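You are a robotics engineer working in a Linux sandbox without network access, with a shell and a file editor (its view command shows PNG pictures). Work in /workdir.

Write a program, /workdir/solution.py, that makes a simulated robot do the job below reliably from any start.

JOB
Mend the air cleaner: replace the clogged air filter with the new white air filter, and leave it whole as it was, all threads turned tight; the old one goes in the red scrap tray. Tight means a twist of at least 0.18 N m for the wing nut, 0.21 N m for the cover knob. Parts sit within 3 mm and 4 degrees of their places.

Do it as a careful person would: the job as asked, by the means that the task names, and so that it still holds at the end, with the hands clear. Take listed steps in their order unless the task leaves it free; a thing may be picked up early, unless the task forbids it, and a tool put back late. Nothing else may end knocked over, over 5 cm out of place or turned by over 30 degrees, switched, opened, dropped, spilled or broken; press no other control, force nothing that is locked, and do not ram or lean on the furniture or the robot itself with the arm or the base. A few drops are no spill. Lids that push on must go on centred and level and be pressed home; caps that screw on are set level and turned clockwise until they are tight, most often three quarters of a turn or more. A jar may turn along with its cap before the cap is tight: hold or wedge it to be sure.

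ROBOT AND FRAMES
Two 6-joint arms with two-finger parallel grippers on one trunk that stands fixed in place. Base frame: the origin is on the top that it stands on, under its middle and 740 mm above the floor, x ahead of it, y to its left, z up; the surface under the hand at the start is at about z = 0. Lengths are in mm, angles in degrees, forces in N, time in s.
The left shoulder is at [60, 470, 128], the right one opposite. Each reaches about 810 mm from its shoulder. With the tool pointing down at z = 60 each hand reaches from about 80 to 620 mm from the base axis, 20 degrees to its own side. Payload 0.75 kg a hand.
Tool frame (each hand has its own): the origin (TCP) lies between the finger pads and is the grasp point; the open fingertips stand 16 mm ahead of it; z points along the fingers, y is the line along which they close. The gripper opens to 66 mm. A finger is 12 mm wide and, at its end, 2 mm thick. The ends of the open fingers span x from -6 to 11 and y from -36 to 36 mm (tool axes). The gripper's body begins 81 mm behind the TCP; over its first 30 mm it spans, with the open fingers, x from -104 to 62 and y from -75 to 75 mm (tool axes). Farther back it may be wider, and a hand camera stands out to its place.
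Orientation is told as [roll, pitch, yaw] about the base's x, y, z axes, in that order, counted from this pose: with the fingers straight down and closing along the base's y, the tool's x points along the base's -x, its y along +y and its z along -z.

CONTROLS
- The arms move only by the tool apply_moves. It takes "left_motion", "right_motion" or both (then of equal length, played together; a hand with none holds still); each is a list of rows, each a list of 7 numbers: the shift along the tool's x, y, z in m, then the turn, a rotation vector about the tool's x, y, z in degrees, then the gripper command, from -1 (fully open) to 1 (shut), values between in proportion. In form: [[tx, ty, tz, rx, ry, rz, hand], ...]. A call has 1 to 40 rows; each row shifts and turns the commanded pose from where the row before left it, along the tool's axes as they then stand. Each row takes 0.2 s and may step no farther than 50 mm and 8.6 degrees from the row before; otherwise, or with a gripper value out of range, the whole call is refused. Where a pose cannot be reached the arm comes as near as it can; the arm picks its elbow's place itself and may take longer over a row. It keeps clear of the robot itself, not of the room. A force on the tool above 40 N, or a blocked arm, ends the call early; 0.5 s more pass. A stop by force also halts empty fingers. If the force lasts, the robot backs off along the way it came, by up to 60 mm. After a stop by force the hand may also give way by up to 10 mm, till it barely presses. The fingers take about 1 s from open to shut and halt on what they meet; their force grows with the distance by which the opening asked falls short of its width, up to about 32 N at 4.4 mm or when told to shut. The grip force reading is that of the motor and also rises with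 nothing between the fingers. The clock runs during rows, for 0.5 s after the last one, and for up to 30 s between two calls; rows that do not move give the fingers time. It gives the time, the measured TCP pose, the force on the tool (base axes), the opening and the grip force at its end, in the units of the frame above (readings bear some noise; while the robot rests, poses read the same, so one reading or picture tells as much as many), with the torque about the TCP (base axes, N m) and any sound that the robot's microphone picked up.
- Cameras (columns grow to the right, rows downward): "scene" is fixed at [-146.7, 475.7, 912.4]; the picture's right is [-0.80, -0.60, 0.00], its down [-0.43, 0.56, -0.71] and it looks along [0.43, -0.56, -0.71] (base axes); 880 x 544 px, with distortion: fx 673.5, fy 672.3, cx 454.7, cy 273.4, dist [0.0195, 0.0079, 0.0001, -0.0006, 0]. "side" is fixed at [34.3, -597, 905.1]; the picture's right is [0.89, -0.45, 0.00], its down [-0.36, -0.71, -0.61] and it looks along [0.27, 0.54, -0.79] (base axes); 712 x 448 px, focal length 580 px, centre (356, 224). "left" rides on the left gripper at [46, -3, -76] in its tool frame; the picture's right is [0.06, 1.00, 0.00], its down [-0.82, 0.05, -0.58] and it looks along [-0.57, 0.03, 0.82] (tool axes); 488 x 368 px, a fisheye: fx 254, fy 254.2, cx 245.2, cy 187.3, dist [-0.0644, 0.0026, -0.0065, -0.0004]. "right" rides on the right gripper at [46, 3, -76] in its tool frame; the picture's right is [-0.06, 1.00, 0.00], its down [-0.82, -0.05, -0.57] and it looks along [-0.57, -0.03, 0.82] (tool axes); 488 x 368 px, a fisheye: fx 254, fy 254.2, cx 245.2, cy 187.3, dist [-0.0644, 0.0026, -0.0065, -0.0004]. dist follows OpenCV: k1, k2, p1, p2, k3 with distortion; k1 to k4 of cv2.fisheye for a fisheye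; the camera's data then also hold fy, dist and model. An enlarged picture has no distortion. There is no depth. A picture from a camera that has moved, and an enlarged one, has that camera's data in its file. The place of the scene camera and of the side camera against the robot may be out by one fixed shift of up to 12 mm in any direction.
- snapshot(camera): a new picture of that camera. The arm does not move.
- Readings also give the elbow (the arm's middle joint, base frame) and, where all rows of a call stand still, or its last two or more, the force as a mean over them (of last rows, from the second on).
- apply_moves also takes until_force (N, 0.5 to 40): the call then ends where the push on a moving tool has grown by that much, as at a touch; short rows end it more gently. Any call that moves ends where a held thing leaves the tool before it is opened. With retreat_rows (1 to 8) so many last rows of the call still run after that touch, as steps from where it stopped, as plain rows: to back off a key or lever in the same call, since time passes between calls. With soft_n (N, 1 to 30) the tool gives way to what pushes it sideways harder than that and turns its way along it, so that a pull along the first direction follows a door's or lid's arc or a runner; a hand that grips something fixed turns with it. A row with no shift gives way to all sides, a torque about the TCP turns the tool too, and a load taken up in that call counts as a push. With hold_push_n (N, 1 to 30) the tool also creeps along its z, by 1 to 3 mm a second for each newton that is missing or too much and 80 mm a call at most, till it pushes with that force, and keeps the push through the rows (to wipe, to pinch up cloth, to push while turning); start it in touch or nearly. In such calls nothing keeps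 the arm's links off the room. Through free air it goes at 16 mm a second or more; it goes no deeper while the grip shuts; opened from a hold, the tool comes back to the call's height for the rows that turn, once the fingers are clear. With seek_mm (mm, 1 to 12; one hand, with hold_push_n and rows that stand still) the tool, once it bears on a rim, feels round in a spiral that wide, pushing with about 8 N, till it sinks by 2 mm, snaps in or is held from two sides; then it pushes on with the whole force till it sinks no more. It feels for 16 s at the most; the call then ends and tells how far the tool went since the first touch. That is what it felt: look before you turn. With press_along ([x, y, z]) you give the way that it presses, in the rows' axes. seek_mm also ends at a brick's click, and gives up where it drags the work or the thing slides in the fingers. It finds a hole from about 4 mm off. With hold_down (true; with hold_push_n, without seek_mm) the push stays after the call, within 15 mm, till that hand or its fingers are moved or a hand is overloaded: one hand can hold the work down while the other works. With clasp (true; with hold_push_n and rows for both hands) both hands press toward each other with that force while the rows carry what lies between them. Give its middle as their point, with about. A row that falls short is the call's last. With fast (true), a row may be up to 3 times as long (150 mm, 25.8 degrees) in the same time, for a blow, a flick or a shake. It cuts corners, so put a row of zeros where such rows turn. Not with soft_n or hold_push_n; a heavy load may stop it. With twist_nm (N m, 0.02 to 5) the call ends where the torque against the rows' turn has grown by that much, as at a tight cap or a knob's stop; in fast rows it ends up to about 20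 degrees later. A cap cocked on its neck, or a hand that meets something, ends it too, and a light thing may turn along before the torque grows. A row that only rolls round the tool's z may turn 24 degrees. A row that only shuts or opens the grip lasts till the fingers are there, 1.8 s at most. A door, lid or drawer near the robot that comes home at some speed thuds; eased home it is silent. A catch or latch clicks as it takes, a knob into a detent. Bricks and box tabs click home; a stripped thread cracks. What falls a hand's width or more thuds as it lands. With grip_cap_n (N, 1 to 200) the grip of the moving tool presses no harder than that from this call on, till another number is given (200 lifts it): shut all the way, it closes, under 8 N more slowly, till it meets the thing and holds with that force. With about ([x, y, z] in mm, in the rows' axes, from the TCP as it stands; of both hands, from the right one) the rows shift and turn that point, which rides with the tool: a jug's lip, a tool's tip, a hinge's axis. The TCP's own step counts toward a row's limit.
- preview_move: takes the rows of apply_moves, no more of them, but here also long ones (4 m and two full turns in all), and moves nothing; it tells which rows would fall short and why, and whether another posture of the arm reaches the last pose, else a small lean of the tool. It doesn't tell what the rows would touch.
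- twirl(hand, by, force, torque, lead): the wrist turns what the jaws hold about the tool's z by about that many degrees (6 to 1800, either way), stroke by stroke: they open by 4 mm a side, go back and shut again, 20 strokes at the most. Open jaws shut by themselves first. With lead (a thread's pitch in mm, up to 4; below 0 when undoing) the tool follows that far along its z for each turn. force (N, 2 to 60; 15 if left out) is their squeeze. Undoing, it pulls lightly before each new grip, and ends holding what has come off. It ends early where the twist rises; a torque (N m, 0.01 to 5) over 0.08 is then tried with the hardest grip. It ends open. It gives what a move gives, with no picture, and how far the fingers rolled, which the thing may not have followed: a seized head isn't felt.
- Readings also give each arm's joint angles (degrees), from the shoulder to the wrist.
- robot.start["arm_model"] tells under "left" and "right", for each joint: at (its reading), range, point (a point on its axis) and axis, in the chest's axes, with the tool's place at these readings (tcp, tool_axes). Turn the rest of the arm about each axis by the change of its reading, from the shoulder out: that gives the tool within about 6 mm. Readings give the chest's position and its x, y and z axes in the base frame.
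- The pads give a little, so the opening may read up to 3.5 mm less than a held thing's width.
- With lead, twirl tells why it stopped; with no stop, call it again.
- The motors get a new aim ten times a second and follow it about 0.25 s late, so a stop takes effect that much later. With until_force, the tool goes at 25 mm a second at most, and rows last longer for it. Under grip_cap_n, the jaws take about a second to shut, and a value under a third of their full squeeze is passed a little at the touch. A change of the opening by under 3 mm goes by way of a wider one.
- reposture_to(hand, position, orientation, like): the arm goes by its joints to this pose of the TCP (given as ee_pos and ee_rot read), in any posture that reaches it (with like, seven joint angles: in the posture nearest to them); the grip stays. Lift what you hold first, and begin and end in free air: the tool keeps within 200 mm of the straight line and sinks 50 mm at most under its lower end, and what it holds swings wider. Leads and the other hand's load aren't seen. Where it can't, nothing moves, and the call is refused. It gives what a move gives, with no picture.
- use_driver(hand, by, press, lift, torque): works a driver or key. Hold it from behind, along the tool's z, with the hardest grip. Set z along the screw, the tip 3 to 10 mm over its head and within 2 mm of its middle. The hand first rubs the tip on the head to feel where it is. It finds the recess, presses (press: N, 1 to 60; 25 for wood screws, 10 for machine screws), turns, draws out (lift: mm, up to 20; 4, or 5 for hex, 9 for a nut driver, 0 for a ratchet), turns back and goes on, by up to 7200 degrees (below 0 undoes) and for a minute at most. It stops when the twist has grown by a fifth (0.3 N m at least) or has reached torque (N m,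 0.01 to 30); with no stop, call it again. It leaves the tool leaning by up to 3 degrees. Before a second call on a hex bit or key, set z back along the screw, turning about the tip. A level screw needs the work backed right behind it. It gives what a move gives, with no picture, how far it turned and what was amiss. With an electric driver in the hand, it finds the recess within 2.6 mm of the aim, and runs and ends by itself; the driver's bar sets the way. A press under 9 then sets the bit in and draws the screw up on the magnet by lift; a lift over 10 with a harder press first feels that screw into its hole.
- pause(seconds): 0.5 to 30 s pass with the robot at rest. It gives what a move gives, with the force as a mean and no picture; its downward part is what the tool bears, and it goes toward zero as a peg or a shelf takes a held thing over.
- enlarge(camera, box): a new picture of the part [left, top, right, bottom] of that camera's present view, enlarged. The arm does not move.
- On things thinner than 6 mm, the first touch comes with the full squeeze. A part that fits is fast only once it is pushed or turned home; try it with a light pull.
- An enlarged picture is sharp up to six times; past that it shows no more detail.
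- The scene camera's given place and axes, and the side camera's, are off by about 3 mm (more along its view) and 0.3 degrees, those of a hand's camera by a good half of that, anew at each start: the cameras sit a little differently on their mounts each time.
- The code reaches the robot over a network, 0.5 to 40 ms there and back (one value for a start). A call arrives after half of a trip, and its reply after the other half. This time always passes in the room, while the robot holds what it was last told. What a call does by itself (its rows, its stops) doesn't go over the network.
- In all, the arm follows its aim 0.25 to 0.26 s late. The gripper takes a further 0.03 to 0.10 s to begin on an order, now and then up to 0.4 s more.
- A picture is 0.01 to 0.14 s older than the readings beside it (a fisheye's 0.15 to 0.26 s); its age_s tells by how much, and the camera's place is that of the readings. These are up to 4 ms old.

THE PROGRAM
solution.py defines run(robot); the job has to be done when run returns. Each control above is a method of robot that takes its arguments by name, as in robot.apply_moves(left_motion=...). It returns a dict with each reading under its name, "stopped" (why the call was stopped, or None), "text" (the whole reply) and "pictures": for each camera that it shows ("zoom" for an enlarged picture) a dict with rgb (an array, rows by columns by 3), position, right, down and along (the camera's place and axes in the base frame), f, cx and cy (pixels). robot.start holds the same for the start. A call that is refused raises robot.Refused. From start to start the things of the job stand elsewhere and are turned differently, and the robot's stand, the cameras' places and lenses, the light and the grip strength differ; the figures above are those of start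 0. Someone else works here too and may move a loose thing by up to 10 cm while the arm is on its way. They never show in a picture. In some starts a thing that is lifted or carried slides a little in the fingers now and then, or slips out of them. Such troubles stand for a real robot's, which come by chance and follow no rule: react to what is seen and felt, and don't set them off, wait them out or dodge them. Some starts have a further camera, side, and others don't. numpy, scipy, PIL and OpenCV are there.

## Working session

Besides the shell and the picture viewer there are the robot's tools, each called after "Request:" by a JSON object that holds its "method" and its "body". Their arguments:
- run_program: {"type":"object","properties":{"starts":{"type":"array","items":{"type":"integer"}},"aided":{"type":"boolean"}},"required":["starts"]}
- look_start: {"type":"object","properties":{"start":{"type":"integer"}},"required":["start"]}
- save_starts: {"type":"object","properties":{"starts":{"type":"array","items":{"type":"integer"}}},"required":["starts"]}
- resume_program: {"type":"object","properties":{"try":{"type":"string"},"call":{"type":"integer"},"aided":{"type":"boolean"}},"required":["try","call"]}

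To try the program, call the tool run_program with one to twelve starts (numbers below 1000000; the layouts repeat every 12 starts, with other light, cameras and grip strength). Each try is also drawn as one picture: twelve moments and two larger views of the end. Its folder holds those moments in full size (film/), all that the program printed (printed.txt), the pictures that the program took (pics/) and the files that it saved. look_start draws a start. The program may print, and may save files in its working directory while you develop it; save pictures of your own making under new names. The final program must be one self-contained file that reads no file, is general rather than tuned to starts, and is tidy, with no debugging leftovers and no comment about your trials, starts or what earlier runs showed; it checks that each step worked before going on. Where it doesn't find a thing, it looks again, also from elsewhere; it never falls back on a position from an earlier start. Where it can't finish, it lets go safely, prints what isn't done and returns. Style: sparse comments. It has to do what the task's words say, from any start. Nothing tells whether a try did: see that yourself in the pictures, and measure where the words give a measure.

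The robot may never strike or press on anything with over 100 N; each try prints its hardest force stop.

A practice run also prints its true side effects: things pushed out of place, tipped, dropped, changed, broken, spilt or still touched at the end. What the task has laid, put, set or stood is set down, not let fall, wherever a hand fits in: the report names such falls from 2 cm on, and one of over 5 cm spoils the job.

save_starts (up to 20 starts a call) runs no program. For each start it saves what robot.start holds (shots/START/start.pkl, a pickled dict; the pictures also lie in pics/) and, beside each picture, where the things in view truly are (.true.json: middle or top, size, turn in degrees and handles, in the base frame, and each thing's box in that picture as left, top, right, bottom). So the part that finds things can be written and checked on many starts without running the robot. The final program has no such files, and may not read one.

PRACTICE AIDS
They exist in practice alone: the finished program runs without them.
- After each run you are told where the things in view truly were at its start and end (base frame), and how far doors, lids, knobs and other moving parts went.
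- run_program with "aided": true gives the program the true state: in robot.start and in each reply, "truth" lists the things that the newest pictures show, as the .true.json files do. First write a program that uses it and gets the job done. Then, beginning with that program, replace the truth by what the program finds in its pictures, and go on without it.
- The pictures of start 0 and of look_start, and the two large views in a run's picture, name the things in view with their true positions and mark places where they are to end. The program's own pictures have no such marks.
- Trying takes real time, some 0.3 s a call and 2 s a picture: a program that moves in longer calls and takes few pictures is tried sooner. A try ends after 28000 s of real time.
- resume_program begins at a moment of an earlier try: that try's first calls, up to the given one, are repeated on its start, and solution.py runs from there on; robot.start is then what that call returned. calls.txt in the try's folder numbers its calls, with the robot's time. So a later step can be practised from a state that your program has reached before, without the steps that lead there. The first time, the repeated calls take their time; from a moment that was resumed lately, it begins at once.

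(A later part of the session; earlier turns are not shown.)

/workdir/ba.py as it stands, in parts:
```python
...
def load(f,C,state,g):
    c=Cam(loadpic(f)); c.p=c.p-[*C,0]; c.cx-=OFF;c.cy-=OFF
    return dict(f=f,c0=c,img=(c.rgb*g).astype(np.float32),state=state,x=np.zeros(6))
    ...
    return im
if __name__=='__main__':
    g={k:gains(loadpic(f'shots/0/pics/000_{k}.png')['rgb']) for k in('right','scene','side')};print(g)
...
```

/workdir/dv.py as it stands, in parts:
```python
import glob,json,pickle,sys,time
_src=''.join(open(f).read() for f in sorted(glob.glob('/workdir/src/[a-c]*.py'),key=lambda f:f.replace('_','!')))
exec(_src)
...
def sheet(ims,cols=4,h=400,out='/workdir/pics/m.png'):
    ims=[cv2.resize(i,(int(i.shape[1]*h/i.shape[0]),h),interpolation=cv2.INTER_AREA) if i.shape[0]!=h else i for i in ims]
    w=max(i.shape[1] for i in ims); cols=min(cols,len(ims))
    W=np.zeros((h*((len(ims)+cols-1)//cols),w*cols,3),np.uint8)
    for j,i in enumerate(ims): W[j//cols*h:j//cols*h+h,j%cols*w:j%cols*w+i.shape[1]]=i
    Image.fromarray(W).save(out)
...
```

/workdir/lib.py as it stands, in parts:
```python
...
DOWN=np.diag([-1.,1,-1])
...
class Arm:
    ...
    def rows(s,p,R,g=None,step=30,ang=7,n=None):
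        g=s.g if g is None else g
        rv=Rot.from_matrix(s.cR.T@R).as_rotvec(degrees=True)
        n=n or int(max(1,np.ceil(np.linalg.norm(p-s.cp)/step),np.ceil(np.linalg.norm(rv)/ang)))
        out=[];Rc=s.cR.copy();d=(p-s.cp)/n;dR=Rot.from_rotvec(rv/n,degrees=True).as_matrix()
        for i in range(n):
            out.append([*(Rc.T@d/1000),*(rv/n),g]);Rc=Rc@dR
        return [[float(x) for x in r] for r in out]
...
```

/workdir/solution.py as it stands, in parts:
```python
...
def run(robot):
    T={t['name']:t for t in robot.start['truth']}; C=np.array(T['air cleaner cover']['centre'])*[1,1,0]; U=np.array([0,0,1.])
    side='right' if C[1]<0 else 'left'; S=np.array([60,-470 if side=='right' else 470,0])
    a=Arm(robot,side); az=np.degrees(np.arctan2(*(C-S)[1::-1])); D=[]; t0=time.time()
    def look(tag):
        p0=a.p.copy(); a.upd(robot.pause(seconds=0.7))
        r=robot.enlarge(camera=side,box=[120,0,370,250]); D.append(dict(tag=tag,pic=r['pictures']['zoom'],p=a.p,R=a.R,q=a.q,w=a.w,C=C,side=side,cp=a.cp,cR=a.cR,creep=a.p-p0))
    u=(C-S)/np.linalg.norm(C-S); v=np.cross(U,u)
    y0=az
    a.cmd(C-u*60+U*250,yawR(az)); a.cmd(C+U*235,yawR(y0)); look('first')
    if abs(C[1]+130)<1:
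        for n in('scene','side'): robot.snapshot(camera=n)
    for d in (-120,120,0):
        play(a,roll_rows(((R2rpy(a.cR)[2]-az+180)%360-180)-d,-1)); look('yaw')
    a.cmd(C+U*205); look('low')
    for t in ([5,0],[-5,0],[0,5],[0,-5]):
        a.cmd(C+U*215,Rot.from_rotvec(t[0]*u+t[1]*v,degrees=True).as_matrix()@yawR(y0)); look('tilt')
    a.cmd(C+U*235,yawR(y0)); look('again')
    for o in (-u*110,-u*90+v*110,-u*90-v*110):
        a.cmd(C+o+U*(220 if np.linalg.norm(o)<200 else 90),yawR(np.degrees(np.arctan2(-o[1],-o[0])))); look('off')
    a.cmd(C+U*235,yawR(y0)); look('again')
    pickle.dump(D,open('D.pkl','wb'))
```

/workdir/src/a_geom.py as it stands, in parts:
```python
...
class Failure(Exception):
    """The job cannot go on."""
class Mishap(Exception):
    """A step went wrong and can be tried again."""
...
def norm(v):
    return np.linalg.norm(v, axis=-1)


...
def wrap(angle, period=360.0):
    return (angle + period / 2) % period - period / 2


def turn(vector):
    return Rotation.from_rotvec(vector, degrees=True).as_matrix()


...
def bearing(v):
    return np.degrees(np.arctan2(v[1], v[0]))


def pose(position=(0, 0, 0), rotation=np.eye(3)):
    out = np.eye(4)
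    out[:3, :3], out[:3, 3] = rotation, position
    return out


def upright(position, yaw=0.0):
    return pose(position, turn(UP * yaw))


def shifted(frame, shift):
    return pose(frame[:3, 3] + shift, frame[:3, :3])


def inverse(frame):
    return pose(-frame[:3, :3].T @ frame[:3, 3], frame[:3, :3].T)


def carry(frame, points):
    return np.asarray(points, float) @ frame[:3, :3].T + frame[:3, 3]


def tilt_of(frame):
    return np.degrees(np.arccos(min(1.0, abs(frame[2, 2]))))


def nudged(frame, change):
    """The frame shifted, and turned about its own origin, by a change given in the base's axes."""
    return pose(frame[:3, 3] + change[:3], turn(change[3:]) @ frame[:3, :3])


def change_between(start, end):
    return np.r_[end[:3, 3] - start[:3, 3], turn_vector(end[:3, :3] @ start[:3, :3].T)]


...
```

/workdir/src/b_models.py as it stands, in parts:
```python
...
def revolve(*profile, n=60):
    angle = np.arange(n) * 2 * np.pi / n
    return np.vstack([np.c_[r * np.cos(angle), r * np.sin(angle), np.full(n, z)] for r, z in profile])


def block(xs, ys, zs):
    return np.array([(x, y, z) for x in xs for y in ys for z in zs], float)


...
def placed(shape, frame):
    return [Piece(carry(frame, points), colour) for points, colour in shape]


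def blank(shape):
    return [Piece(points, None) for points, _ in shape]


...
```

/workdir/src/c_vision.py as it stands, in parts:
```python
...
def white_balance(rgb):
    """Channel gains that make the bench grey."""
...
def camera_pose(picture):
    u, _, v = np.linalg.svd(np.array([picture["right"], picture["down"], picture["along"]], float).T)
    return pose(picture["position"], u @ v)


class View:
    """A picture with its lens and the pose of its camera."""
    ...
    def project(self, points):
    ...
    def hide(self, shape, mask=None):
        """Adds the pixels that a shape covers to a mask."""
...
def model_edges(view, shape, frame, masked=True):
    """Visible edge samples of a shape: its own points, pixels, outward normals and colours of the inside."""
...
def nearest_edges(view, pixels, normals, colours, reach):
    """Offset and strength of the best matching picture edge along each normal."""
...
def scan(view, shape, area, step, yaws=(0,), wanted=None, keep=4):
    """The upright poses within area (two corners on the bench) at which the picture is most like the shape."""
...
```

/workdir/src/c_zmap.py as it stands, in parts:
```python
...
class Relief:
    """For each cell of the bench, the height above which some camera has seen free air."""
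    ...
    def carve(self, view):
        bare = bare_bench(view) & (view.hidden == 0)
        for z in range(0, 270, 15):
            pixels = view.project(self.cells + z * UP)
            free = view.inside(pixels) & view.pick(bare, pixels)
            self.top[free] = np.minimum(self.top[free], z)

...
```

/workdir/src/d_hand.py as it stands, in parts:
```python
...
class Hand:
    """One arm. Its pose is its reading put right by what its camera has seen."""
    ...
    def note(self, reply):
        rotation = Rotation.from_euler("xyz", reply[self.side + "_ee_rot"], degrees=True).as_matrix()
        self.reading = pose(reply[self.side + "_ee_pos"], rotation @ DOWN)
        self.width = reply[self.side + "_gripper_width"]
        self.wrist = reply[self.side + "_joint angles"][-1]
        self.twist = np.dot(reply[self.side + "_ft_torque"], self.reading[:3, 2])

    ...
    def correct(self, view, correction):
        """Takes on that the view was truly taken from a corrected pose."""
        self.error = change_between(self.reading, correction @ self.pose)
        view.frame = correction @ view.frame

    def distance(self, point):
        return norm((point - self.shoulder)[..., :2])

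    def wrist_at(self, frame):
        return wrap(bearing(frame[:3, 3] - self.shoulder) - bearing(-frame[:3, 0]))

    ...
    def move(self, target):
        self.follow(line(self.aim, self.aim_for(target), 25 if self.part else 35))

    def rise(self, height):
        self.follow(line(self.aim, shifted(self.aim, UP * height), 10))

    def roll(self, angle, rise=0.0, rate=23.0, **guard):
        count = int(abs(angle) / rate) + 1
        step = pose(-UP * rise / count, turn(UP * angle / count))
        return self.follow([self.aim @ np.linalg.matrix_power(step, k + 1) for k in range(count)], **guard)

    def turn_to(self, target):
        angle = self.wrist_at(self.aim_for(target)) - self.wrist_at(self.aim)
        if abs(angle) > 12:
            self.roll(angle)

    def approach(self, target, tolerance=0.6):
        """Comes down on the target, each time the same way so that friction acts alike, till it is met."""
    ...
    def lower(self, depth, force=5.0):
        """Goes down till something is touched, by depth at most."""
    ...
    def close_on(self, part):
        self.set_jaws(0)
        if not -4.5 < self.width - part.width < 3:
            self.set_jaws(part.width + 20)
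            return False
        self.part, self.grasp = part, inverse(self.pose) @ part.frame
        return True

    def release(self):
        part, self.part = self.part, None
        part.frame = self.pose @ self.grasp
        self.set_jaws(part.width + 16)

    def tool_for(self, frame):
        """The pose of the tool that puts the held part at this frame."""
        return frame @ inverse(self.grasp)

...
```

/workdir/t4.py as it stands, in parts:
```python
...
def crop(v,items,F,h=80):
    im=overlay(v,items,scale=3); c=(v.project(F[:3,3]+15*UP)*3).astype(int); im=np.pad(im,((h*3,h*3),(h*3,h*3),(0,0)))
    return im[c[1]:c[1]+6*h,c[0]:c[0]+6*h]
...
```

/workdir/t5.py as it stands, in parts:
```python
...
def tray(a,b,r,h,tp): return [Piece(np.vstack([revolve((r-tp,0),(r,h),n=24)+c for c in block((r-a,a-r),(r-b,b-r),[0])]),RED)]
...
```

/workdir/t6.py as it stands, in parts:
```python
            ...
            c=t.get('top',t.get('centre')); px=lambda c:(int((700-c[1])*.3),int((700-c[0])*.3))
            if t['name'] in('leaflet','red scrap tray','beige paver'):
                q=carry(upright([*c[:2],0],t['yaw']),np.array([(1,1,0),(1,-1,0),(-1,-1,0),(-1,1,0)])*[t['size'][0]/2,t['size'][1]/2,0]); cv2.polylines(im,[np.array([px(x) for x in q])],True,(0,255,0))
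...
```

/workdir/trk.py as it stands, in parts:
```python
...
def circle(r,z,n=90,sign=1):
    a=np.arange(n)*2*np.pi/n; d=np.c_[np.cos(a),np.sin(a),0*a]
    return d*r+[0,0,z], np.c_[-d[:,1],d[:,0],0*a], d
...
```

```bash
cd /workdir; cat > src/e_job.py <<'E'
# ---------------------------------------------------------------- the job

@dataclass(eq=False)
class Part:
    name: str
    shape: list
    seat: float             # height of its foot in the cleaner
    hold: float             # height of the TCP above its foot
    width: float            # between the fingers
    period: float = 0       # angle after which it is gripped alike; 0 if round
    bore: float = 0         # height above its foot at which its hole meets the stud
    pitch: float = 0
    thread: float = 0       # how far it rises before its thread lets go
    torque: float = 0
    frame: np.ndarray = None

    @property
    def height(self):
        return max(points[:, 2].max() for points, _ in self.shape)

    @property
    def radius(self):
        return max(norm(points[:, :2]).max() for points, _ in self.shape)


BENCH = ((-60, -600), (600, 600))
WORK_RANGE = 565.0


class Job:
    def __init__(self, robot):
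        self.robot = robot
        self.hands = [Hand(robot, side) for side in ("left", "right")]
        self.new = Part("new filter", NEW_FILTER, seat=72, hold=44, width=54)
        self.old = Part("clogged filter", OLD_FILTER, seat=72, hold=44, width=54)
        self.plate = Part("filter plate", PLATE, seat=122, hold=21, width=22)
        self.nut = Part("wing nut", NUT, seat=135, hold=21, width=36, period=180, pitch=1.25, thread=11, torque=0.3)
        self.cover = Part("cover", COVER, seat=72, hold=90, width=51, bore=85)
        self.knob = Part("cover knob", KNOB, seat=160, hold=21, width=28, period=60, pitch=1, thread=7.3, torque=0.35)
        self.tray = Part("scrap tray", TRAY, seat=0, hold=0, width=0, period=180)
        self.mounted = [self.old, self.plate, self.nut, self.cover, self.knob]
        self.relief = Relief()
        self.cleaner = self.worker = None

    # ---- finding things

    def overviews(self):
        """Views of the bench: from the fixed cameras, then from the hands at several places."""
        for camera in ("scene", "side"):
            if camera in self.robot.start["pictures"]:
                picture = self.robot.snapshot(camera=camera)["pictures"][camera]
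                gains = white_balance(picture["rgb"])
                yield camera, lambda p: View(p, gains, camera_pose(p)), picture
        for swing_out, reach in ((65, 330), (30, 260), (95, 280)):
            for hand in self.hands:
                if hand.part is None:
                    yaw = -swing_out * np.sign(hand.shoulder[1])
                    self.travel(hand, upright(hand.shoulder * [1, 1, 0], yaw) @ pose((reach, 0, 320), DOWN))
                    hand.note(self.robot.pause(seconds=0.6))
                    yield hand.side, hand.view, self.robot.snapshot(camera=hand.side)["pictures"][hand.side]
                    self.retreat(hand)

    def search(self, name, shape, step, yaws=(0,), wanted=None):
        """Where on the bench a shape stands."""
        corners = np.vstack([points for points, _ in shape])
        overviews = self.overviews()
        for camera, make_view, picture in overviews:
            view = make_view(picture)
            for guess in scan(view, shape, BENCH, step, yaws, wanted, keep=3):
                pixels = view.project(carry(guess, corners))
                middle, half = (pixels.min(0) + pixels.max(0)) / 2, np.ptp(pixels, axis=0).max() * 0.6 + 35
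                box = np.clip([middle - half, middle + half], 0, view.size).astype(int).ravel().tolist()
                zoom = make_view(self.robot.enlarge(camera=camera, box=box)["pictures"]["zoom"])
                scale = zoom.focal[0] / view.focal[0]
                match = fit(zoom, shape, guess, (10, 10, 3, 1, 1, 8), 7 * scale)
                if match.quality > FAIR:
                    for hand in self.hands:
                        if hand.side == camera:
                            self.retreat(hand)
                    return upright(match.frame[:3, 3] * [1, 1, 0], bearing(match.frame[:3, 0]))
        raise Failure(f"the {name} was not found")

    def find(self, part):
        wanted = RED if part in (self.tray, self.cover) else None
        yaws = np.arange(0, part.period or 1, 15)
        part.frame = self.search(part.name, part.shape, np.clip(part.radius / 8, 2.5, 9), yaws, wanted)

    def assembly(self, unsure=None):
        """The cleaner's shape as it now stands."""
        shape = list(BASE)
        for part in self.mounted:
            frame = upright(UP * part.seat) if part.frame is None else inverse(self.cleaner) @ part.frame
            shape += placed(blank(part.shape) if part is unsure else part.shape, frame)
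        return shape if self.knob in self.mounted else shape + STUD

    def observe(self, hand, unsure=None):
        """Looks at the cleaner, and so learns where the hand truly is."""
        view, shape = hand.look(), self.assembly(unsure)
        match = fit(view, shape, self.cleaner, (3, 3, 3, 1, 1, 1), 12)
        if match.quality < GOOD:
            eye = pose(view.frame[:3, 3])
            guesses = [eye @ pose(rotation=turn(tilt)) @ inverse(eye) @ self.cleaner
                       for tilt in block(range(-9, 10, 3), range(-9, 10, 3), [0])]
            match = best_fit(view, shape, [match.frame, *guesses], (15, 15, 10, 4, 4, 6), 20)
        if match.quality < FAIR:
            raise Mishap("the cleaner was not recognised")
        hand.correct(view, self.cleaner @ inverse(match.frame))
        return view

    def inspect(self, hand, part, span=0.0):
        """Measures the topmost part on the stud, which may be off its last known height by span."""
        view = self.observe(hand, unsure=part)
        height = part.frame[2, 3]
        if part is not self.knob:
            view.hide(placed([Piece(revolve((3, height + 0.6 * part.height), (3, STUD_TIP)), None)], self.cleaner))
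        slack = (1.5, 1.5, 3, 2, 2, 10)
        match = fit(view, part.shape, part.frame, slack, 12)
        if match.quality < GOOD or span:
            guesses = [upright(self.cleaner[:3, 3] + UP * z, yaw)
                       for z in height + np.arange(-span, span + 1, 5) for yaw in np.arange(0, part.period or 1, 20)]
            match = best_fit(view, part.shape, [part.frame, *guesses], slack, 16)
        if match.quality < FAIR:
            raise Mishap(f"the {part.name} was not seen on the stud")
        part.frame = match.frame
        return part.frame[2, 3] - part.seat

    def spot(self, view, part, span):
        """The best match for a part that stands on the bench within span of where it was."""
        for other in self.loose():
            if other is not part and norm((other.frame - part.frame)[:2, 3]) > 30:
                view.hide(placed(other.shape, other.frame))
        slack = (8, 8, 8, 2, 2, 10)
        match = fit(view, part.shape, part.frame, slack)
        if match.quality < 0.75:
            area = part.frame[:2, 3] + [[-span], [span]]
            guesses = scan(view, part.shape, area, np.clip(part.radius / 9, 2, 7), np.arange(0, part.period or 1, 15))
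            match = best_fit(view, part.shape, [match.frame, *guesses], slack)
        return match

    def sight(self, hand, part):
        """Brings the hand over a part on the bench and measures where it is."""
        lowest = max(part.hold, part.height + 16) + (hand.part.hold if hand.part else 0) + 20
        for _ in range(3):
            for height, span in ((lowest + part.radius / 2, 40), (lowest + 130, 125)):
                if hand.distance(part.frame[:3, 3]) > WORK_RANGE + 25:
                    raise Mishap(f"the {part.name} is out of the {hand.side} hand's reach")
                self.travel(hand, shifted(self.grip_on_bench(hand, part), UP * (height - part.hold)))
                match = self.spot(hand.look(), part, span)
                if match.quality > GOOD:
                    moved = norm((match.frame - part.frame)[:2, 3])
                    part.frame = match.frame
                    if span < 100 and moved < 30:
                        return
                    break
            else:
                self.retreat(hand)
                self.find(part)
        raise Mishap(f"the {part.name} was not seen from near")

    def survey(self):
        for camera in ("scene", "side"):
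            picture = self.robot.start["pictures"].get(camera)
            if picture:
                self.relief.carve(View(picture, white_balance(picture["rgb"]), camera_pose(picture)))
        self.cleaner = self.search("air cleaner", self.assembly(), 7, range(0, 360, 15), RED)
        for part in self.mounted:
            part.frame = self.cleaner @ upright(UP * part.seat)
        self.find(self.new)
        self.find(self.tray)
        self.worker = self.nearest(self.cleaner)
        self.calibrate(self.worker)

    def calibrate(self, hand):
        """Three looks round the wrist's axis tell how the camera sits on the hand, and show the free room."""
        seen = []
        for wrist in (0, -120, 120):
            self.travel(hand, self.over_cleaner(hand, 235, wrist))
            self.observe(hand)
            seen.append((hand.reading, hand.pose))
            view = hand.view(self.robot.snapshot(camera=hand.side)["pictures"][hand.side])
            self.relief.carve(view)

        def mount(x):
            return pose([*x[6:8], 0], turn([*x[8:], 0]))

        def misses(x):
            return np.concatenate([change_between(nudged(read, x[:6]) @ mount(x), true) for read, true in seen])
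        x = least_squares(misses, np.r_[hand.error, np.zeros(4)]).x
        hand.error, hand.eye = x[:6], mount(x) @ hand.eye

    # ---- getting about

    def nearest(self, frame):
        return min(self.hands, key=lambda hand: hand.distance(frame[:3, 3]))

    def loose(self):
        parts = (self.tray, self.new, self.old, self.plate, self.nut, self.cover, self.knob)
        held = [hand.part for hand in self.hands]
        return [part for part in parts if part.frame is not None and part not in self.mounted + held]

    def heights(self, margin, without=None):
        shapes = [placed(part.shape, part.frame) for part in self.loose() if part is not without]
        if self.cleaner is not None:
            shapes.append(placed(self.assembly(), self.cleaner))
        return self.relief.heights(sum(shapes, []), margin)

    def travel(self, hand, target):
        """Goes to the target over whatever lies between."""
        start, end = hand.pose[:3, 3], target[:3, 3]
        if norm((end - start)[:2]) > 25 or abs(hand.wrist_at(target) - hand.wrist) > 30:
            foot = -hand.part.hold if hand.part else -16
            underside = revolve((0, foot), (20, foot), (40, foot), (60, 15), (80, 45), (100, 81), (128, 81), n=24)
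            swept = np.linspace(start, end, 40)[:, None] * [1, 1, 0] + underside
            level = min((self.heights(10)(swept) - underside[:, 2]).max() + 20, 300)
            if start[2] < level - 3:
                hand.move(shifted(hand.pose, UP * (level - start[2])))
            above = shifted(target, UP * max(0, max(level, start[2] - 60) - end[2]))
            hand.turn_to(above)
            hand.move(above)
        hand.move(target)

    def retreat(self, hand):
        self.travel(hand, hand.home)

    def over_cleaner(self, hand, height, wrist=None):
        """A tool pose on the stud's axis, by default with the camera where it sees most of the base."""
        heading = bearing(self.cleaner[:3, 3] - hand.shoulder)
        if wrist is None:
            wrist = np.clip(wrap(heading - bearing(self.cleaner[:3, 1])), -110, 110)
        return upright(self.cleaner[:3, 3] + UP * height, heading - wrist) @ pose(rotation=DOWN)

    def grips(self, hand, part, frame):
        """The tool poses, within the wrist's range, that grip a part at this frame."""
        options = [frame @ upright(UP * part.hold, yaw) @ pose(rotation=DOWN)
                   for yaw in np.arange(0, 360, part.period or 15)]
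        return [grip for grip in options if abs(hand.wrist_at(grip)) < 160]

    def roomiest(self, hand, options, heights):
        """The option that leaves the hand most room, and how deep the hand would cut into things there."""
        points = np.array([carry(option, HAND_HULL) for option in options])
        depths = np.clip(heights(points) - points[..., 2], 0, 30)[:, 4:].sum(1)
        best = np.argmin(depths + [abs(hand.wrist_at(option)) / 30 for option in options])
        return options[best], depths[best]

    def grip_on_bench(self, hand, part):
        return self.roomiest(hand, self.grips(hand, part, part.frame), self.heights(10, without=part))[0]

    def free_place(self, part, hands, near):
        """A bare place on the bench where these hands can set a part down and take it up again."""
        places = block(np.arange(100, 490, 10), np.arange(-500, 510, 10), [0])
        for hand in hands:
            places = places[(hand.distance(places) > 220) & (hand.distance(places) < WORK_RANGE)]
        places = places[np.argsort(norm(places - near) + 0.3 * hands[0].distance(places))]
        for margin in (40, 25, 10):
            around, heights = self.heights(part.radius + margin), self.heights(margin)
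            for place in places[around(places) == 0][::3]:
                if all(self.roomiest(hand, self.grips(hand, part, upright(place, yaw)), heights)[1] == 0
                       for hand in hands for yaw in np.arange(0, part.period or 1, 60)):
                    return place
        raise Failure(f"there is no room to set the {part.name} down")

    # ---- handling parts

    def grip(self, hand, part, target):
        """Closes on a part from wherever the open hand stands over it."""
        if hand.pose[2, 3] > target[2, 3] + 5:
            above = shifted(target, UP * (part.height + 22 - part.hold))
            hand.opening = min(part.width + 20, OPEN)
            hand.turn_to(above)
            hand.approach(above)
            hand.lower(hand.pose[2, 3] - target[2, 3], force=8)
            if hand.pose[2, 3] > target[2, 3] + 4:
                hand.rise(30)
                raise Mishap(f"the fingers did not get round the {part.name}")
        else:
            hand.turn_to(target)
            if norm(change_between(hand.pose, target) * [1, 1, 0.4, 0.5, 0.5, 0.2]) > 1.5:
                hand.approach(target, 0.9)
        if not hand.close_on(part):
            hand.rise(30)
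            raise Mishap(f"the fingers missed the {part.name}")

    def pick_up(self, hand, part):
        hand.opening = OPEN
        self.sight(hand, part)
        self.grip(hand, part, self.grip_on_bench(hand, part))
        hand.rise(20)

    def set_down(self, hand, place):
        part = hand.part
        options = [hand.tool_for(upright(place, yaw)) for yaw in range(0, 360, 15)]
        tool = self.roomiest(hand, [o for o in options if abs(hand.wrist_at(o)) < 150], self.heights(20))[0]
        yaw = bearing((tool @ hand.grasp)[:3, 0])
        self.travel(hand, shifted(tool, UP * 45))
        hand.look()
        hand.approach(hand.tool_for(upright(place + UP * 22, yaw)), 2.5)
        if not hand.lower(50) or (hand.pose @ hand.grasp)[2, 3] > place[2] + 14:
            hand.rise(30)
            raise Mishap(f"the {part.name} did not come to stand")
        hand.release()
        hand.rise(part.height - part.hold + 45)

    def park(self, hand, hands=None, near=None):
        place = self.free_place(hand.part, hands or [hand], self.cleaner[:3, 3] if near is None else near)
        self.set_down(hand, place)

    def stroke(self, hand, part, sense):
        """Grips a threaded part so that the wrist can turn it far; returns that angle."""
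        frame = upright([*self.cleaner[:2, 3], part.frame[2, 3]], bearing(part.frame[:3, 0]))
        target = min(self.grips(hand, part, frame), key=lambda grip: sense * hand.wrist_at(grip))
        self.grip(hand, part, target)
        return sense * 158 - hand.wrist

    def take_off(self, part):
        """Lifts the topmost part off the stud, undoing its thread first if it has one."""
        hand = self.worker
        hand.opening = OPEN
        self.travel(hand, self.over_cleaner(hand, max(part.seat + part.height + 45, STUD_TIP + 25)))
        self.inspect(hand, part)
        if part.pitch:
            self.undo(hand, part)
        else:
            self.grip(hand, part, shifted(self.over_cleaner(hand, part.hold), part.frame[:3, 3] - self.cleaner[:3, 3]))
        hand.rise(STUD_TIP + 14 - (hand.pose @ hand.grasp)[2, 3])
        self.mounted.remove(part)

    def undo(self, hand, part):
        turns = (part.seat + part.thread - part.frame[2, 3]) / part.pitch + 1
        for _ in range(40):
            angle = self.stroke(hand, part, -1)
            hand.roll(angle, rise=-angle / 360 * part.pitch)
            turns += angle / 360
            if turns < 0:
                hand.rise(12)
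                self.mounted.remove(part)
                self.observe(hand)
                self.mounted.append(part)
                if (hand.pose @ hand.grasp)[2, 3] > part.seat + part.thread + 3:
                    return
                hand.rise(-12)
                turns = 1
            hand.release()
            self.inspect(hand, part)
        raise Failure(f"the {part.name} does not come off")

    def put_on(self, part):
        """Lowers the held part over the stud till it rests."""
        hand = self.worker
        yaw = bearing((self.over_cleaner(hand, 0) @ hand.grasp)[:3, 0])

        def at(height):
            return hand.tool_for(upright(self.cleaner[:3, 3] + UP * height, yaw))
        self.travel(hand, at(STUD_TIP + 25))
        self.observe(hand)
        for attempt in range(4):
            for height in sorted({STUD_TIP + 7, STUD_TIP + 7 - part.bore})[::-1]:
                for _ in range(4):
                    hand.approach(at(height), 0.4)
                    self.observe(hand)
                    held = inverse(self.cleaner) @ hand.pose @ hand.grasp
                    if norm(carry(held, UP * part.bore)[:2]) < (0.6 if height < STUD_TIP + 8 - part.bore else 3) and tilt_of(held) < 1.5:
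                        break
            hand.lower(height - part.seat + 12)
            if (hand.pose @ hand.grasp)[2, 3] < part.seat + part.thread + 2.5:
                break
            hand.move(at(height + 5))
        else:
            raise Mishap(f"the {part.name} does not go onto the stud")
        hand.release()
        self.mounted.append(part)
        if not part.pitch:
            hand.move(self.over_cleaner(hand, max(part.seat + part.height + 35, STUD_TIP + 20)))
        self.inspect(hand, part)

    def tighten(self, part):
        hand = self.worker
        for _ in range(40):
            angle = self.stroke(hand, part, 1)
            hand.rise(-2)
            near = part.frame[2, 3] - part.seat < 2.5 * part.pitch
            stopped = hand.roll(angle, rise=-angle / 360 * part.pitch, rate=8 if near else 23, twist_nm=part.torque)
            hand.release()
            hand.rise(2)
            gap = self.inspect(hand, part)
            if stopped and gap < 1:
                hand.rise(50)
                return
        raise Failure(f"the {part.name} does not come tight")

    def mend(self):
        self.survey()
        hand = self.worker
        for part in (self.knob, self.cover, self.nut, self.plate):
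            self.take_off(part)
            self.park(hand)
        self.take_off(self.old)
        scrapper = hand if hand.distance(self.tray.frame[:3, 3]) < WORK_RANGE else self.nearest(self.tray.frame)
        if scrapper is not hand:
            self.park(hand, self.hands, (self.cleaner + self.tray.frame)[:3, 3] / 2)
            self.retreat(hand)
            self.pick_up(scrapper, self.old)
        self.sight(scrapper, self.tray)
        self.set_down(scrapper, self.tray.frame[:3, 3] + 4 * UP)
        if hand.distance(self.new.frame[:3, 3]) > WORK_RANGE:
            self.pick_up(scrapper, self.new)
            self.park(scrapper, self.hands)
        if scrapper is not hand:
            self.retreat(scrapper)
        for part in (self.new, self.plate, self.nut, self.cover, self.knob):
            self.pick_up(hand, part)
            self.put_on(part)
            if part.pitch:
                self.tighten(part)
        self.retreat(hand)


def run(robot):
    Job(robot).mend()
E
cat > devtail.py <<'E'


# ================================================================ development only
import sys, time, pickle, traceback, os, zlib
np.set_printoptions(precision=2, suppress=True, linewidth=200)
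_L = {"n": 0, "t": 0, "truth": {}, "views": 0}
def log(*a):
    with open("log.txt", "a") as f: print(f"[{_L['n']} {_L['t']:.0f}]", *a, file=f)
def show(F): return f"{F[:3,3]} tilt {np.degrees(F[:2,2])} yaw {bearing(F[:3,0]):.1f}"
_TN = {"new filter": "white air filter", "clogged filter": "clogged air filter", "cover": "air cleaner cover", "scrap tray": "red scrap tray"}
def tru(part):
    t = _L["truth"].get(_TN.get(part.name, part.name))
    if not t or "centre" not in t: return ""
    return f"TRUE {t['centre'][:2]} foot {t['foot_top_z'][0]} yaw {t['yaw']} tilt {t['tilt']}"
class Proxy:
    def __init__(s, r): s.r = r; s.start = r.start; s.Refused = r.Refused
    def __getattr__(s, name):
        def call(**kw):
            rep = getattr(s.r, name)(**kw); _L["n"] += 1; _L["t"] = rep.get("t", _L["t"]); _L["rep"] = rep
            for t in rep.get("truth") or []: _L["truth"][t["name"]] = t
            if name == "apply_moves":
                k = "left" if "left_motion" in kw else "right"; rows = np.array(kw[k + "_motion"])
                g = {a: b for a, b in kw.items() if "motion" not in a}
                log(f"      {k[0]} {len(rows)} rows d{rows[:,:3].sum(0)*1000} r{rows[:,5].sum():.0f} {g or ''} p{rep[k+'_ee_pos']} q6 {rep[k+'_joint angles'][-1]} F{rep[k+'_force']} T{rep[k+'_ft_torque'][2]} w{rep[k+'_gripper_width']}", rep["stopped"] or "",
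                    *[l for l in rep["text"].split("\n") if any(x in l.lower() for x in ("sound", "heard", "short", "click", "thud", "crack"))])
            return rep
        return call
_fit = fit
def _cur(): return _L.get("view")
def _wrap(cls, name, after=None):
    f = getattr(cls, name)
    def g(self, *a, **k):
        d = [x.name if isinstance(x, Part) else x.side if isinstance(x, Hand) else "" if isinstance(x, (np.ndarray, list, View)) else x for x in a]
        if after is None: log(f"> {name}", *d)
        r = f(self, *a, **k)
        if after: log(f"  {name}:", after(self, r, *a))
        return r
    setattr(cls, name, g)
def _keep(view, shape, m, kind):
    if not hasattr(view, "id"):
        _L["views"] += 1; view.id = _L["n"]
    os.makedirs("fits", exist_ok=True)
    _L.setdefault("fits", {}).setdefault(view.id, []).append((shape, m.frame, m.quality, np.packbits(view.hidden), view.frame))
    pickle.dump(dict(fits=_L["fits"][view.id], focal=view.focal, centre=view.centre, truth=dict(_L["truth"]), image=cv2.imencode(".png", np.uint8(np.clip(view.image + .5, 0, 255)))[1]), open(f"fits/{view.id:04d}.pkl", "wb"))
    _L["q"] = f"q{m.quality:.2f}/{m.count} view {view.id}"
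def fit(view, shape, guess, slack, reach=16):
    m = _fit(view, shape, guess, slack, reach); _keep(view, shape, m, "fit"); return m
def best_fit(view, shape, guesses, slack, reach=16):
    m = max((_fit(view, shape, g, slack, reach) for g in guesses), key=lambda m: m.quality); _keep(view, shape, m, "best"); _L["q"] += " (wide)"; return m
for _n in ("take_off", "park", "pick_up", "put_on", "tighten", "undo", "sight", "find", "retreat", "set_down"): _wrap(Job, _n)
_wrap(Job, "search", lambda s, r, *a: f"{a[0]} {show(r)} {_L['q']}")
_wrap(Job, "observe", lambda s, r, h, *a: f"err {h.error} {_L['q']}" + (f" held {show(inverse(s.cleaner) @ h.pose @ h.grasp)}" if h.part else ""))
_wrap(Job, "inspect", lambda s, r, h, p, *a: f"{p.name} {show(inverse(s.cleaner) @ p.frame)} {_L['q']} {tru(p)}")
_wrap(Job, "spot", lambda s, r, v, p, *a: f"{p.name} {show(r.frame)} {_L['q']} {tru(p)}")
_wrap(Job, "calibrate", lambda s, r, h: f"eye {h.eye[:3,3]} err {h.error}")
_wrap(Job, "free_place", lambda s, r, *a: r)
_wrap(Hand, "look", lambda s, r: f"in hand {show(inverse(s.grasp))} {_L['q']} {tru(s.part)}" if s.part else "")
_wrap(Hand, "approach", lambda s, r, t, *a: f"miss {change_between(s.pose, t)} lag {s.lag}")
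_wrap(Hand, "lower", lambda s, r, *a: f"{r} z {s.pose[2,3]:.1f}" + (f" foot {(s.pose @ s.grasp)[2,3]:.1f}" if s.part else ""))
_run = run
def run(robot):
    t0 = time.process_time()
    try:
        (experiment if "experiment" in globals() else _run)(Proxy(robot))
    except Exception:
        log(traceback.format_exc()); print(traceback.format_exc()[-500:])
    print("calls", _L["n"], "t", _L["t"], "cpu", round(time.process_time() - t0))
E
cat > build.py <<'E'
import glob,sys
s=''.join(open(f).read() for f in sorted(glob.glob('/workdir/src/*.py')))
if 'final' not in sys.argv:
    s+=open('/workdir/devtail.py').read()
    for a in sys.argv[1:]: s+=open(a).read()
open('/workdir/solution.py','w').write(s)
compile(s,'solution.py','exec')
E
sed -i "s/,key=lambda f:f.replace('_','!')//; s/\[a-c\]\*.py/*.py/" dv.py
python3 build.py; python3 -m pyflakes solution.py 2>/dev/null | head
cat > t7.py <<'E'
from dv import *
class R:
    def __init__(s,k): s.start=pickle.load(open(f'shots/{k}/start.pkl','rb'))
for k in range(12):
    j=Job(R(k)); T={}
    for f in glob.glob(f'shots/{k}/pics/*.true.json'):
        for t in json.load(open(f))['things']: T[t['name']]=t
    for c in ('scene','side'):
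        p=j.robot.start['pictures'][c]; j.relief.carve(View(p,white_balance(p['rgb']),camera_pose(p)))
    xy=lambda n:[*T[n].get('top',T[n].get('centre'))[:2],0]
    j.cleaner=upright(xy('cover knob')); j.new.frame=upright(xy('white air filter')); j.tray.frame=upright(xy('red scrap tray'),T['red scrap tray']['yaw']+90)
    for p in j.mounted: p.frame=j.cleaner@upright(UP*p.seat)
    h=j.nearest(j.cleaner); out=[]; t=time.time()
    for p in j.mounted[::-1]:
        j.mounted.remove(p); h.part=p
        try: pl=j.free_place(p,[h] if p is not j.old else j.hands,j.cleaner[:3,3] if p is not j.old else (j.cleaner+j.tray.frame)[:3,3]/2)
        except Failure as e: out.append('FAIL'); continue
        p.frame=upright(pl); h.part=None; out.append(tuple(int(x) for x in pl[:2]))
    print(k,j.cleaner[:2,3],out,round(time.time()-t,1))
E
python3 t7.py
```

```text
0 [ 260. -280.] [(120, -160), (240, -110), (460, -310), (120, -70), (200, -30)] 0.1
1 [160. -80.] [(240, -310), (300, -220), (400, -100), (460, -180), 'FAIL'] 0.0
2 [  10. -130.] [(310, -100), (160, 50), (370, -120), (410, -350), (320, -30)] 0.1
3 [160.  20.] [(430, 50), (280, 480), (380, 150), (460, 120), (270, -50)] 0.1
4 [ 260. -280.] [(100, -160), (290, -490), (390, -90), (170, -100), (170, -10)] 0.1
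5 [  10. -180.] [(170, -40), (270, -140), (420, -170), (390, -380), (150, 60)] 0.1
6 [260.  20.] [(150, 170), (140, 60), (110, 240), (480, 100), (130, -80)] 0.1
7 [260.  20.] [(420, 310), (150, 70), 'FAIL', (440, 400), (120, -90)] 0.2
8 [  60. -180.] [(230, -260), (280, -170), (390, -300), (390, -200), 'FAIL'] 0.0
9 [ 110. -180.] [(270, -180), (260, -280), (290, -100), (220, -10), (330, -10)] 0.0
10 [260.  20.] [(130, 170), (400, 70), (130, 230), (140, 110), 'FAIL'] 0.1
11 [260. -80.] [(160, 60), (120, -150), (210, -290), (120, -250), (230, 60)] 0.1
```

Request:
{"method": "run_program", "body": {"starts": [0,6,9,3], "aided": true}}

```text
start 0: the program ran to its end; ended at 3 s after 2 calls; force stops 0; side effects: none; picture: runs/011_start0/film.png
truly, at the start (base frame, mm): white air filter middle [373.0, -188.0, 25.0], turned 41.0 degrees; air cleaner cover middle [260.0, -280.0, 116.0], turned -90.0 degrees; cover knob middle [260.0, -280.0, 170.0], turned -90.0 degrees; red scrap tray top [280.0, 100.0, 4.0], turned -90.0 degrees; beige paver middle [520.0, -530.0, 12.0], turned -82.0 degrees
truly, at the end (base frame, mm): white air filter middle [373.0, -188.0, 25.0], turned 41.0 degrees; air cleaner cover middle [260.0, -280.0, 116.0], turned -90.0 degrees; cover knob middle [260.0, -280.0, 170.0], turned -90.0 degrees; red scrap tray top [280.0, 100.0, 4.0], turned -90.0 degrees; beige paver middle [520.0, -530.0, 12.0], turned -82.0 degrees
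l=view.focal, centre=view.centre, truth=dict(_L["truth"]), image=cv2.imencode(".png", np.uint8(np.clip(view.image + .5, 0, 255)))[1]), open(f"fits/{view.id:04d}.pkl", "wb"))
    ~~~~~~~~~~~^^^^^^^^^^^^^^^^^^^^^^^^^^^^^^^^^^^^^^^^^^^^^^^^^^^^^^^^^^^^^^^^^^^^^^^^^^^^^^^^^^^^^^^^^^^^^^^^^^^^^^^^^^^^^^^^^^^^^^^^^^^^^^^^^^^^^^^^^^^^^^^^^^^^^^^^^^^^^^^^^^^^^^^^^^^^^^^^^^^^^^^^^^^^^^^^^^^^^^^^^^^^^^^^^
_pickle.PicklingError: Can't pickle <class '<run_path>.Piece'>: import of module '<run_path>' failed

calls 2 t 0 cpu 3

start 6: the program ran to its end; ended at 4 s after 2 calls; force stops 0; side effects: none; picture: runs/011_start6/film.png
truly, at the start (base frame, mm): white air filter middle [365.0, 59.0, 25.0], turned -73.0 degrees; air cleaner cover middle [260.0, 20.0, 116.0], turned -90.0 degrees; cover knob middle [260.0, 20.0, 170.0], turned -90.0 degrees; red scrap tray top [280.0, 400.0, 4.0], turned -90.0 degrees; red scrap tray middle [280.0, 400.0, 18.0], turned -90.0 degrees; leaflet middle [535.0, 420.0, 133.0], turned -84.0 degrees
truly, at the end (base frame, mm): white air filter middle [365.0, 59.0, 25.0], turned -73.0 degrees; air cleaner cover middle [260.0, 20.0, 116.0], turned -90.0 degrees; cover knob middle [260.0, 20.0, 170.0], turned -90.0 degrees; red scrap tray top [280.0, 400.0, 4.0], turned -90.0 degrees; red scrap tray middle [280.0, 400.0, 18.0], turned -90.0 degrees; leaflet middle [535.0, 420.0, 133.0], turned -84.0 degrees
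l=view.focal, centre=view.centre, truth=dict(_L["truth"]), image=cv2.imencode(".png", np.uint8(np.clip(view.image + .5, 0, 255)))[1]), open(f"fits/{view.id:04d}.pkl", "wb"))
    ~~~~~~~~~~~^^^^^^^^^^^^^^^^^^^^^^^^^^^^^^^^^^^^^^^^^^^^^^^^^^^^^^^^^^^^^^^^^^^^^^^^^^^^^^^^^^^^^^^^^^^^^^^^^^^^^^^^^^^^^^^^^^^^^^^^^^^^^^^^^^^^^^^^^^^^^^^^^^^^^^^^^^^^^^^^^^^^^^^^^^^^^^^^^^^^^^^^^^^^^^^^^^^^^^^^^^^^^^^^^
_pickle.PicklingError: Can't pickle <class '<run_path>.Piece'>: import of module '<run_path>' failed

calls 2 t 0 cpu 4

start 9: the program ran to its end; ended at 4 s after 2 calls; force stops 0; side effects: none; picture: runs/011_start9/film.png
truly, at the start (base frame, mm): white air filter middle [92.0, -21.0, 25.0], turned -82.0 degrees; air cleaner cover middle [110.0, -180.0, 116.0], turned -90.0 degrees; cover knob middle [110.0, -180.0, 170.0], turned -90.0 degrees; red scrap tray top [130.0, 200.0, 4.0], turned -90.0 degrees; leaflet middle [367.0, 328.0, 133.0], turned -75.0 degrees; beige paver middle [370.0, -430.0, 12.0], turned -82.0 degrees
truly, at the end (base frame, mm): white air filter middle [92.0, -21.0, 25.0], turned -82.0 degrees; air cleaner cover middle [110.0, -180.0, 116.0], turned -90.0 degrees; cover knob middle [110.0, -180.0, 170.0], turned -90.0 degrees; red scrap tray top [130.0, 200.0, 4.0], turned -90.0 degrees; leaflet middle [367.0, 328.0, 133.0], turned -75.0 degrees; beige paver middle [370.0, -430.0, 12.0], turned -82.0 degrees
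l=view.focal, centre=view.centre, truth=dict(_L["truth"]), image=cv2.imencode(".png", np.uint8(np.clip(view.image + .5, 0, 255)))[1]), open(f"fits/{view.id:04d}.pkl", "wb"))
    ~~~~~~~~~~~^^^^^^^^^^^^^^^^^^^^^^^^^^^^^^^^^^^^^^^^^^^^^^^^^^^^^^^^^^^^^^^^^^^^^^^^^^^^^^^^^^^^^^^^^^^^^^^^^^^^^^^^^^^^^^^^^^^^^^^^^^^^^^^^^^^^^^^^^^^^^^^^^^^^^^^^^^^^^^^^^^^^^^^^^^^^^^^^^^^^^^^^^^^^^^^^^^^^^^^^^^^^^^^^^
_pickle.PicklingError: Can't pickle <class '<run_path>.Piece'>: import of module '<run_path>' failed

calls 2 t 0 cpu 4

start 3: the program ran to its end; ended at 3 s after 2 calls; force stops 0; side effects: none; picture: runs/011_start3/film.png
truly, at the start (base frame, mm): white air filter middle [309.0, 57.0, 25.0], turned 31.0 degrees; air cleaner cover middle [160.0, 20.0, 116.0], turned -90.0 degrees; cover knob middle [160.0, 20.0, 170.0], turned -90.0 degrees; red scrap tray top [231.0, 233.0, 4.0], turned -127.0 degrees; red scrap tray middle [231.0, 233.0, 18.0], turned -127.0 degrees; beige paver middle [420.0, -230.0, 12.0], turned -82.0 degrees; leaflet middle [537.0, 439.0, 133.0], turned -79.0 degrees
truly, at the end (base frame, mm): white air filter middle [309.0, 57.0, 25.0], turned 31.0 degrees; air cleaner cover middle [160.0, 20.0, 116.0], turned -90.0 degrees; cover knob middle [160.0, 20.0, 170.0], turned -90.0 degrees; red scrap tray top [231.0, 233.0, 4.0], turned -127.0 degrees; red scrap tray middle [231.0, 233.0, 18.0], turned -127.0 degrees; beige paver middle [420.0, -230.0, 12.0], turned -82.0 degrees; leaflet middle [537.0, 439.0, 133.0], turned -79.0 degrees
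l=view.focal, centre=view.centre, truth=dict(_L["truth"]), image=cv2.imencode(".png", np.uint8(np.clip(view.image + .5, 0, 255)))[1]), open(f"fits/{view.id:04d}.pkl", "wb"))
    ~~~~~~~~~~~^^^^^^^^^^^^^^^^^^^^^^^^^^^^^^^^^^^^^^^^^^^^^^^^^^^^^^^^^^^^^^^^^^^^^^^^^^^^^^^^^^^^^^^^^^^^^^^^^^^^^^^^^^^^^^^^^^^^^^^^^^^^^^^^^^^^^^^^^^^^^^^^^^^^^^^^^^^^^^^^^^^^^^^^^^^^^^^^^^^^^^^^^^^^^^^^^^^^^^^^^^^^^^^^^
_pickle.PicklingError: Can't pickle <class '<run_path>.Piece'>: import of module '<run_path>' failed

calls 2 t 0 cpu 3
```

```bash
cd /workdir; sed -i 's/append((shape, m.frame/append(([(np.float32(a), b) for a, b in shape], m.frame/; s/print(traceback.format_exc()\[-500:\])/print(traceback.format_exc().strip().split("\\n")[-1][:200])/' devtail.py; python3 build.py; rm -rf runs/011*
cat > sv.py <<'E'
"""sv.py run id... : overlays of the fits of these views"""
from dv import *
def loadfit(run,i):
    d=pickle.load(open(f'/workdir/runs/{run}/fits/{int(i):04d}.pkl','rb'))
    im=cv2.imdecode(d['image'],1); v=View(dict(rgb=im,f=d['focal'][0],fy=d['focal'][1],cx=d['centre'][0]+.5,cy=d['centre'][1]+.5),1.0,np.eye(4))
    d['fits']=[([Piece(np.float64(a),b) for a,b in s],F,q,np.unpackbits(h)[:im.shape[0]*im.shape[1]].reshape(im.shape[:2]),vf) for s,F,q,h,vf in d['fits']]
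    return v,d
def draw(run,i,scale=1,crop=None):
    v,d=loadfit(run,i); im=cv2.resize((255*(v.image/255)**.75).astype(np.uint8),None,fx=scale,fy=scale,interpolation=cv2.INTER_CUBIC)
    last={}
    for f in d['fits']: last[len(f[0]),len(f[0][0][0])]=f
    for s,F,q,h,vf in last.values():
        v.hidden=h; v.frame=vf; p,px,n,c=model_edges(v,s,F)
        if not len(p): continue
        o,st=nearest_edges(v,px,n,c,3)
        for u,oo,ss in zip(px,o,st): cv2.circle(im,tuple(int(x) for x in ((u+.5)*scale-.5)*8),6,(0,255,0) if abs(oo)<1 and ss>1.5 else (0,80,255),-1,cv2.LINE_AA,3)
    if crop: im=im[int(crop[1]*scale):int(crop[3]*scale),int(crop[0]*scale):int(crop[2]*scale)].copy()
    cv2.putText(im,f"{run} {i} "+' '.join(f'{f[2]:.2f}' for f in last.values()),(3,16),0,.55,(255,255,0),1,cv2.LINE_AA)
    return im
if __name__=='__main__':
    ims=[];sc=1;crop=None;h=400;cols=4
    for a in sys.argv[1:]:
        if 'start' in a: run=a
        elif a=='z': sc=2; crop=(124,220,364,460); h=480
        elif a[0]=='h': h=int(a[1:])
        elif a[0]=='c': cols=int(a[1:])
        else: ims.append(draw(run,a,sc,crop))
    sheet(ims,cols,h)
E
```

```text
(no output)
```

Request:
{"method": "run_program", "body": {"starts": [0,6,9,3], "aided": true}}

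```text
start 0: the program ran to its end; ended at 404 s after 300 calls; force stops 0; side effects: ac nut is still touched; picture: runs/012_start0/film.png
truly, at the start (base frame, mm): white air filter middle [373.0, -188.0, 25.0], turned 41.0 degrees; air cleaner cover middle [260.0, -280.0, 116.0], turned -90.0 degrees; cover knob middle [260.0, -280.0, 170.0], turned -90.0 degrees; red scrap tray top [280.0, 100.0, 4.0], turned -90.0 degrees; beige paver middle [520.0, -530.0, 12.0], turned -82.0 degrees
truly, at the end (base frame, mm): white air filter middle [373.0, -188.0, 25.0], turned 41.0 degrees; filter plate middle [260.0, -280.0, 129.0], turned -90.0 degrees; air cleaner cover middle [406.0, -317.0, 44.0], turned -152.0 degrees; wing nut middle [260.0, -280.0, 152.0], turned 43.0 degrees; cover knob middle [111.0, -240.0, 11.0], turned -164.0 degrees; clogged air filter middle [260.0, -280.0, 97.0], turned -90.0 degrees; red scrap tray top [280.0, 100.0, 4.0], turned -90.0 degrees; beige paver middle [520.0, -530.0, 12.0], turned -82.0 degrees; red scrap tray middle [280.0, 100.0, 18.0], turned -90.0 degrees
<run_path>.Lost: the wing nut slipped out
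calls 300 t 403.5 cpu 15

start 6: the program ran to its end; ended at 288 s after 294 calls; force stops 0; side effects: none; picture: runs/012_start6/film.png
truly, at the start (base frame, mm): white air filter middle [365.0, 59.0, 25.0], turned -73.0 degrees; air cleaner cover middle [260.0, 20.0, 116.0], turned -90.0 degrees; cover knob middle [260.0, 20.0, 170.0], turned -90.0 degrees; red scrap tray top [280.0, 400.0, 4.0], turned -90.0 degrees; red scrap tray middle [280.0, 400.0, 18.0], turned -90.0 degrees; leaflet middle [535.0, 420.0, 133.0], turned -84.0 degrees
truly, at the end (base frame, mm): white air filter middle [365.0, 59.0, 25.0], turned -73.0 degrees; air cleaner cover middle [260.0, 20.0, 116.0], turned -87.0 degrees; cover knob middle [260.0, 20.0, 173.0], turned -101.0 degrees; red scrap tray top [280.0, 400.0, 4.0], turned -90.0 degrees; beige paver middle [520.0, -230.0, 12.0], turned -82.0 degrees; red scrap tray middle [280.0, 400.0, 18.0], turned -90.0 degrees
<run_path>.Failure: the cover knob does not come off
calls 294 t 287.6 cpu 14

start 9: the program ran to its end; ended at 419 s after 310 calls; force stops 0; side effects: none; picture: runs/012_start9/film.png
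truly, at the start (base frame, mm): white air filter middle [92.0, -21.0, 25.0], turned -82.0 degrees; air cleaner cover middle [110.0, -180.0, 116.0], turned -90.0 degrees; cover knob middle [110.0, -180.0, 170.0], turned -90.0 degrees; red scrap tray top [130.0, 200.0, 4.0], turned -90.0 degrees; leaflet middle [367.0, 328.0, 133.0], turned -75.0 degrees; beige paver middle [370.0, -430.0, 12.0], turned -82.0 degrees
truly, at the end (base frame, mm): white air filter middle [92.0, -21.0, 25.0], turned -82.0 degrees; filter plate middle [110.0, -180.0, 129.0], turned -90.0 degrees; air cleaner cover middle [245.0, -291.0, 44.0], turned -135.0 degrees; wing nut middle [110.0, -180.0, 151.0], turned 150.0 degrees; cover knob middle [258.0, -183.0, 11.0], turned 75.0 degrees; clogged air filter middle [110.0, -180.0, 97.0], turned -90.0 degrees; red scrap tray top [130.0, 200.0, 4.0], turned -90.0 degrees; leaflet middle [367.0, 328.0, 133.0], turned -75.0 degrees; beige paver middle [370.0, -430.0, 12.0], turned -82.0 degrees; red scrap tray middle [130.0, 200.0, 18.0], turned -90.0 degrees
<run_path>.Mishap: the fingers did not get round the wing nut
calls 310 t 418.6 cpu 16

start 3: the program ran to its end; ended at 367 s after 340 calls; force stops 0; side effects: none; picture: runs/012_start3/film.png
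truly, at the start (base frame, mm): white air filter middle [309.0, 57.0, 25.0], turned 31.0 degrees; air cleaner cover middle [160.0, 20.0, 116.0], turned -90.0 degrees; cover knob middle [160.0, 20.0, 170.0], turned -90.0 degrees; red scrap tray top [231.0, 233.0, 4.0], turned -127.0 degrees; red scrap tray middle [231.0, 233.0, 18.0], turned -127.0 degrees; beige paver middle [420.0, -230.0, 12.0], turned -82.0 degrees; leaflet middle [537.0, 439.0, 133.0], turned -79.0 degrees
truly, at the end (base frame, mm): white air filter middle [309.0, 57.0, 25.0], turned 31.0 degrees; air cleaner cover middle [160.0, 21.0, 116.0], turned -90.0 degrees; cover knob middle [160.0, 20.0, 174.0], turned -40.0 degrees; red scrap tray top [231.0, 233.0, 4.0], turned -127.0 degrees; red scrap tray middle [231.0, 233.0, 18.0], turned -127.0 degrees; beige paver middle [420.0, -230.0, 12.0], turned -82.0 degrees
<run_path>.Failure: the cover knob does not come off
calls 340 t 366.6 cpu 20
```

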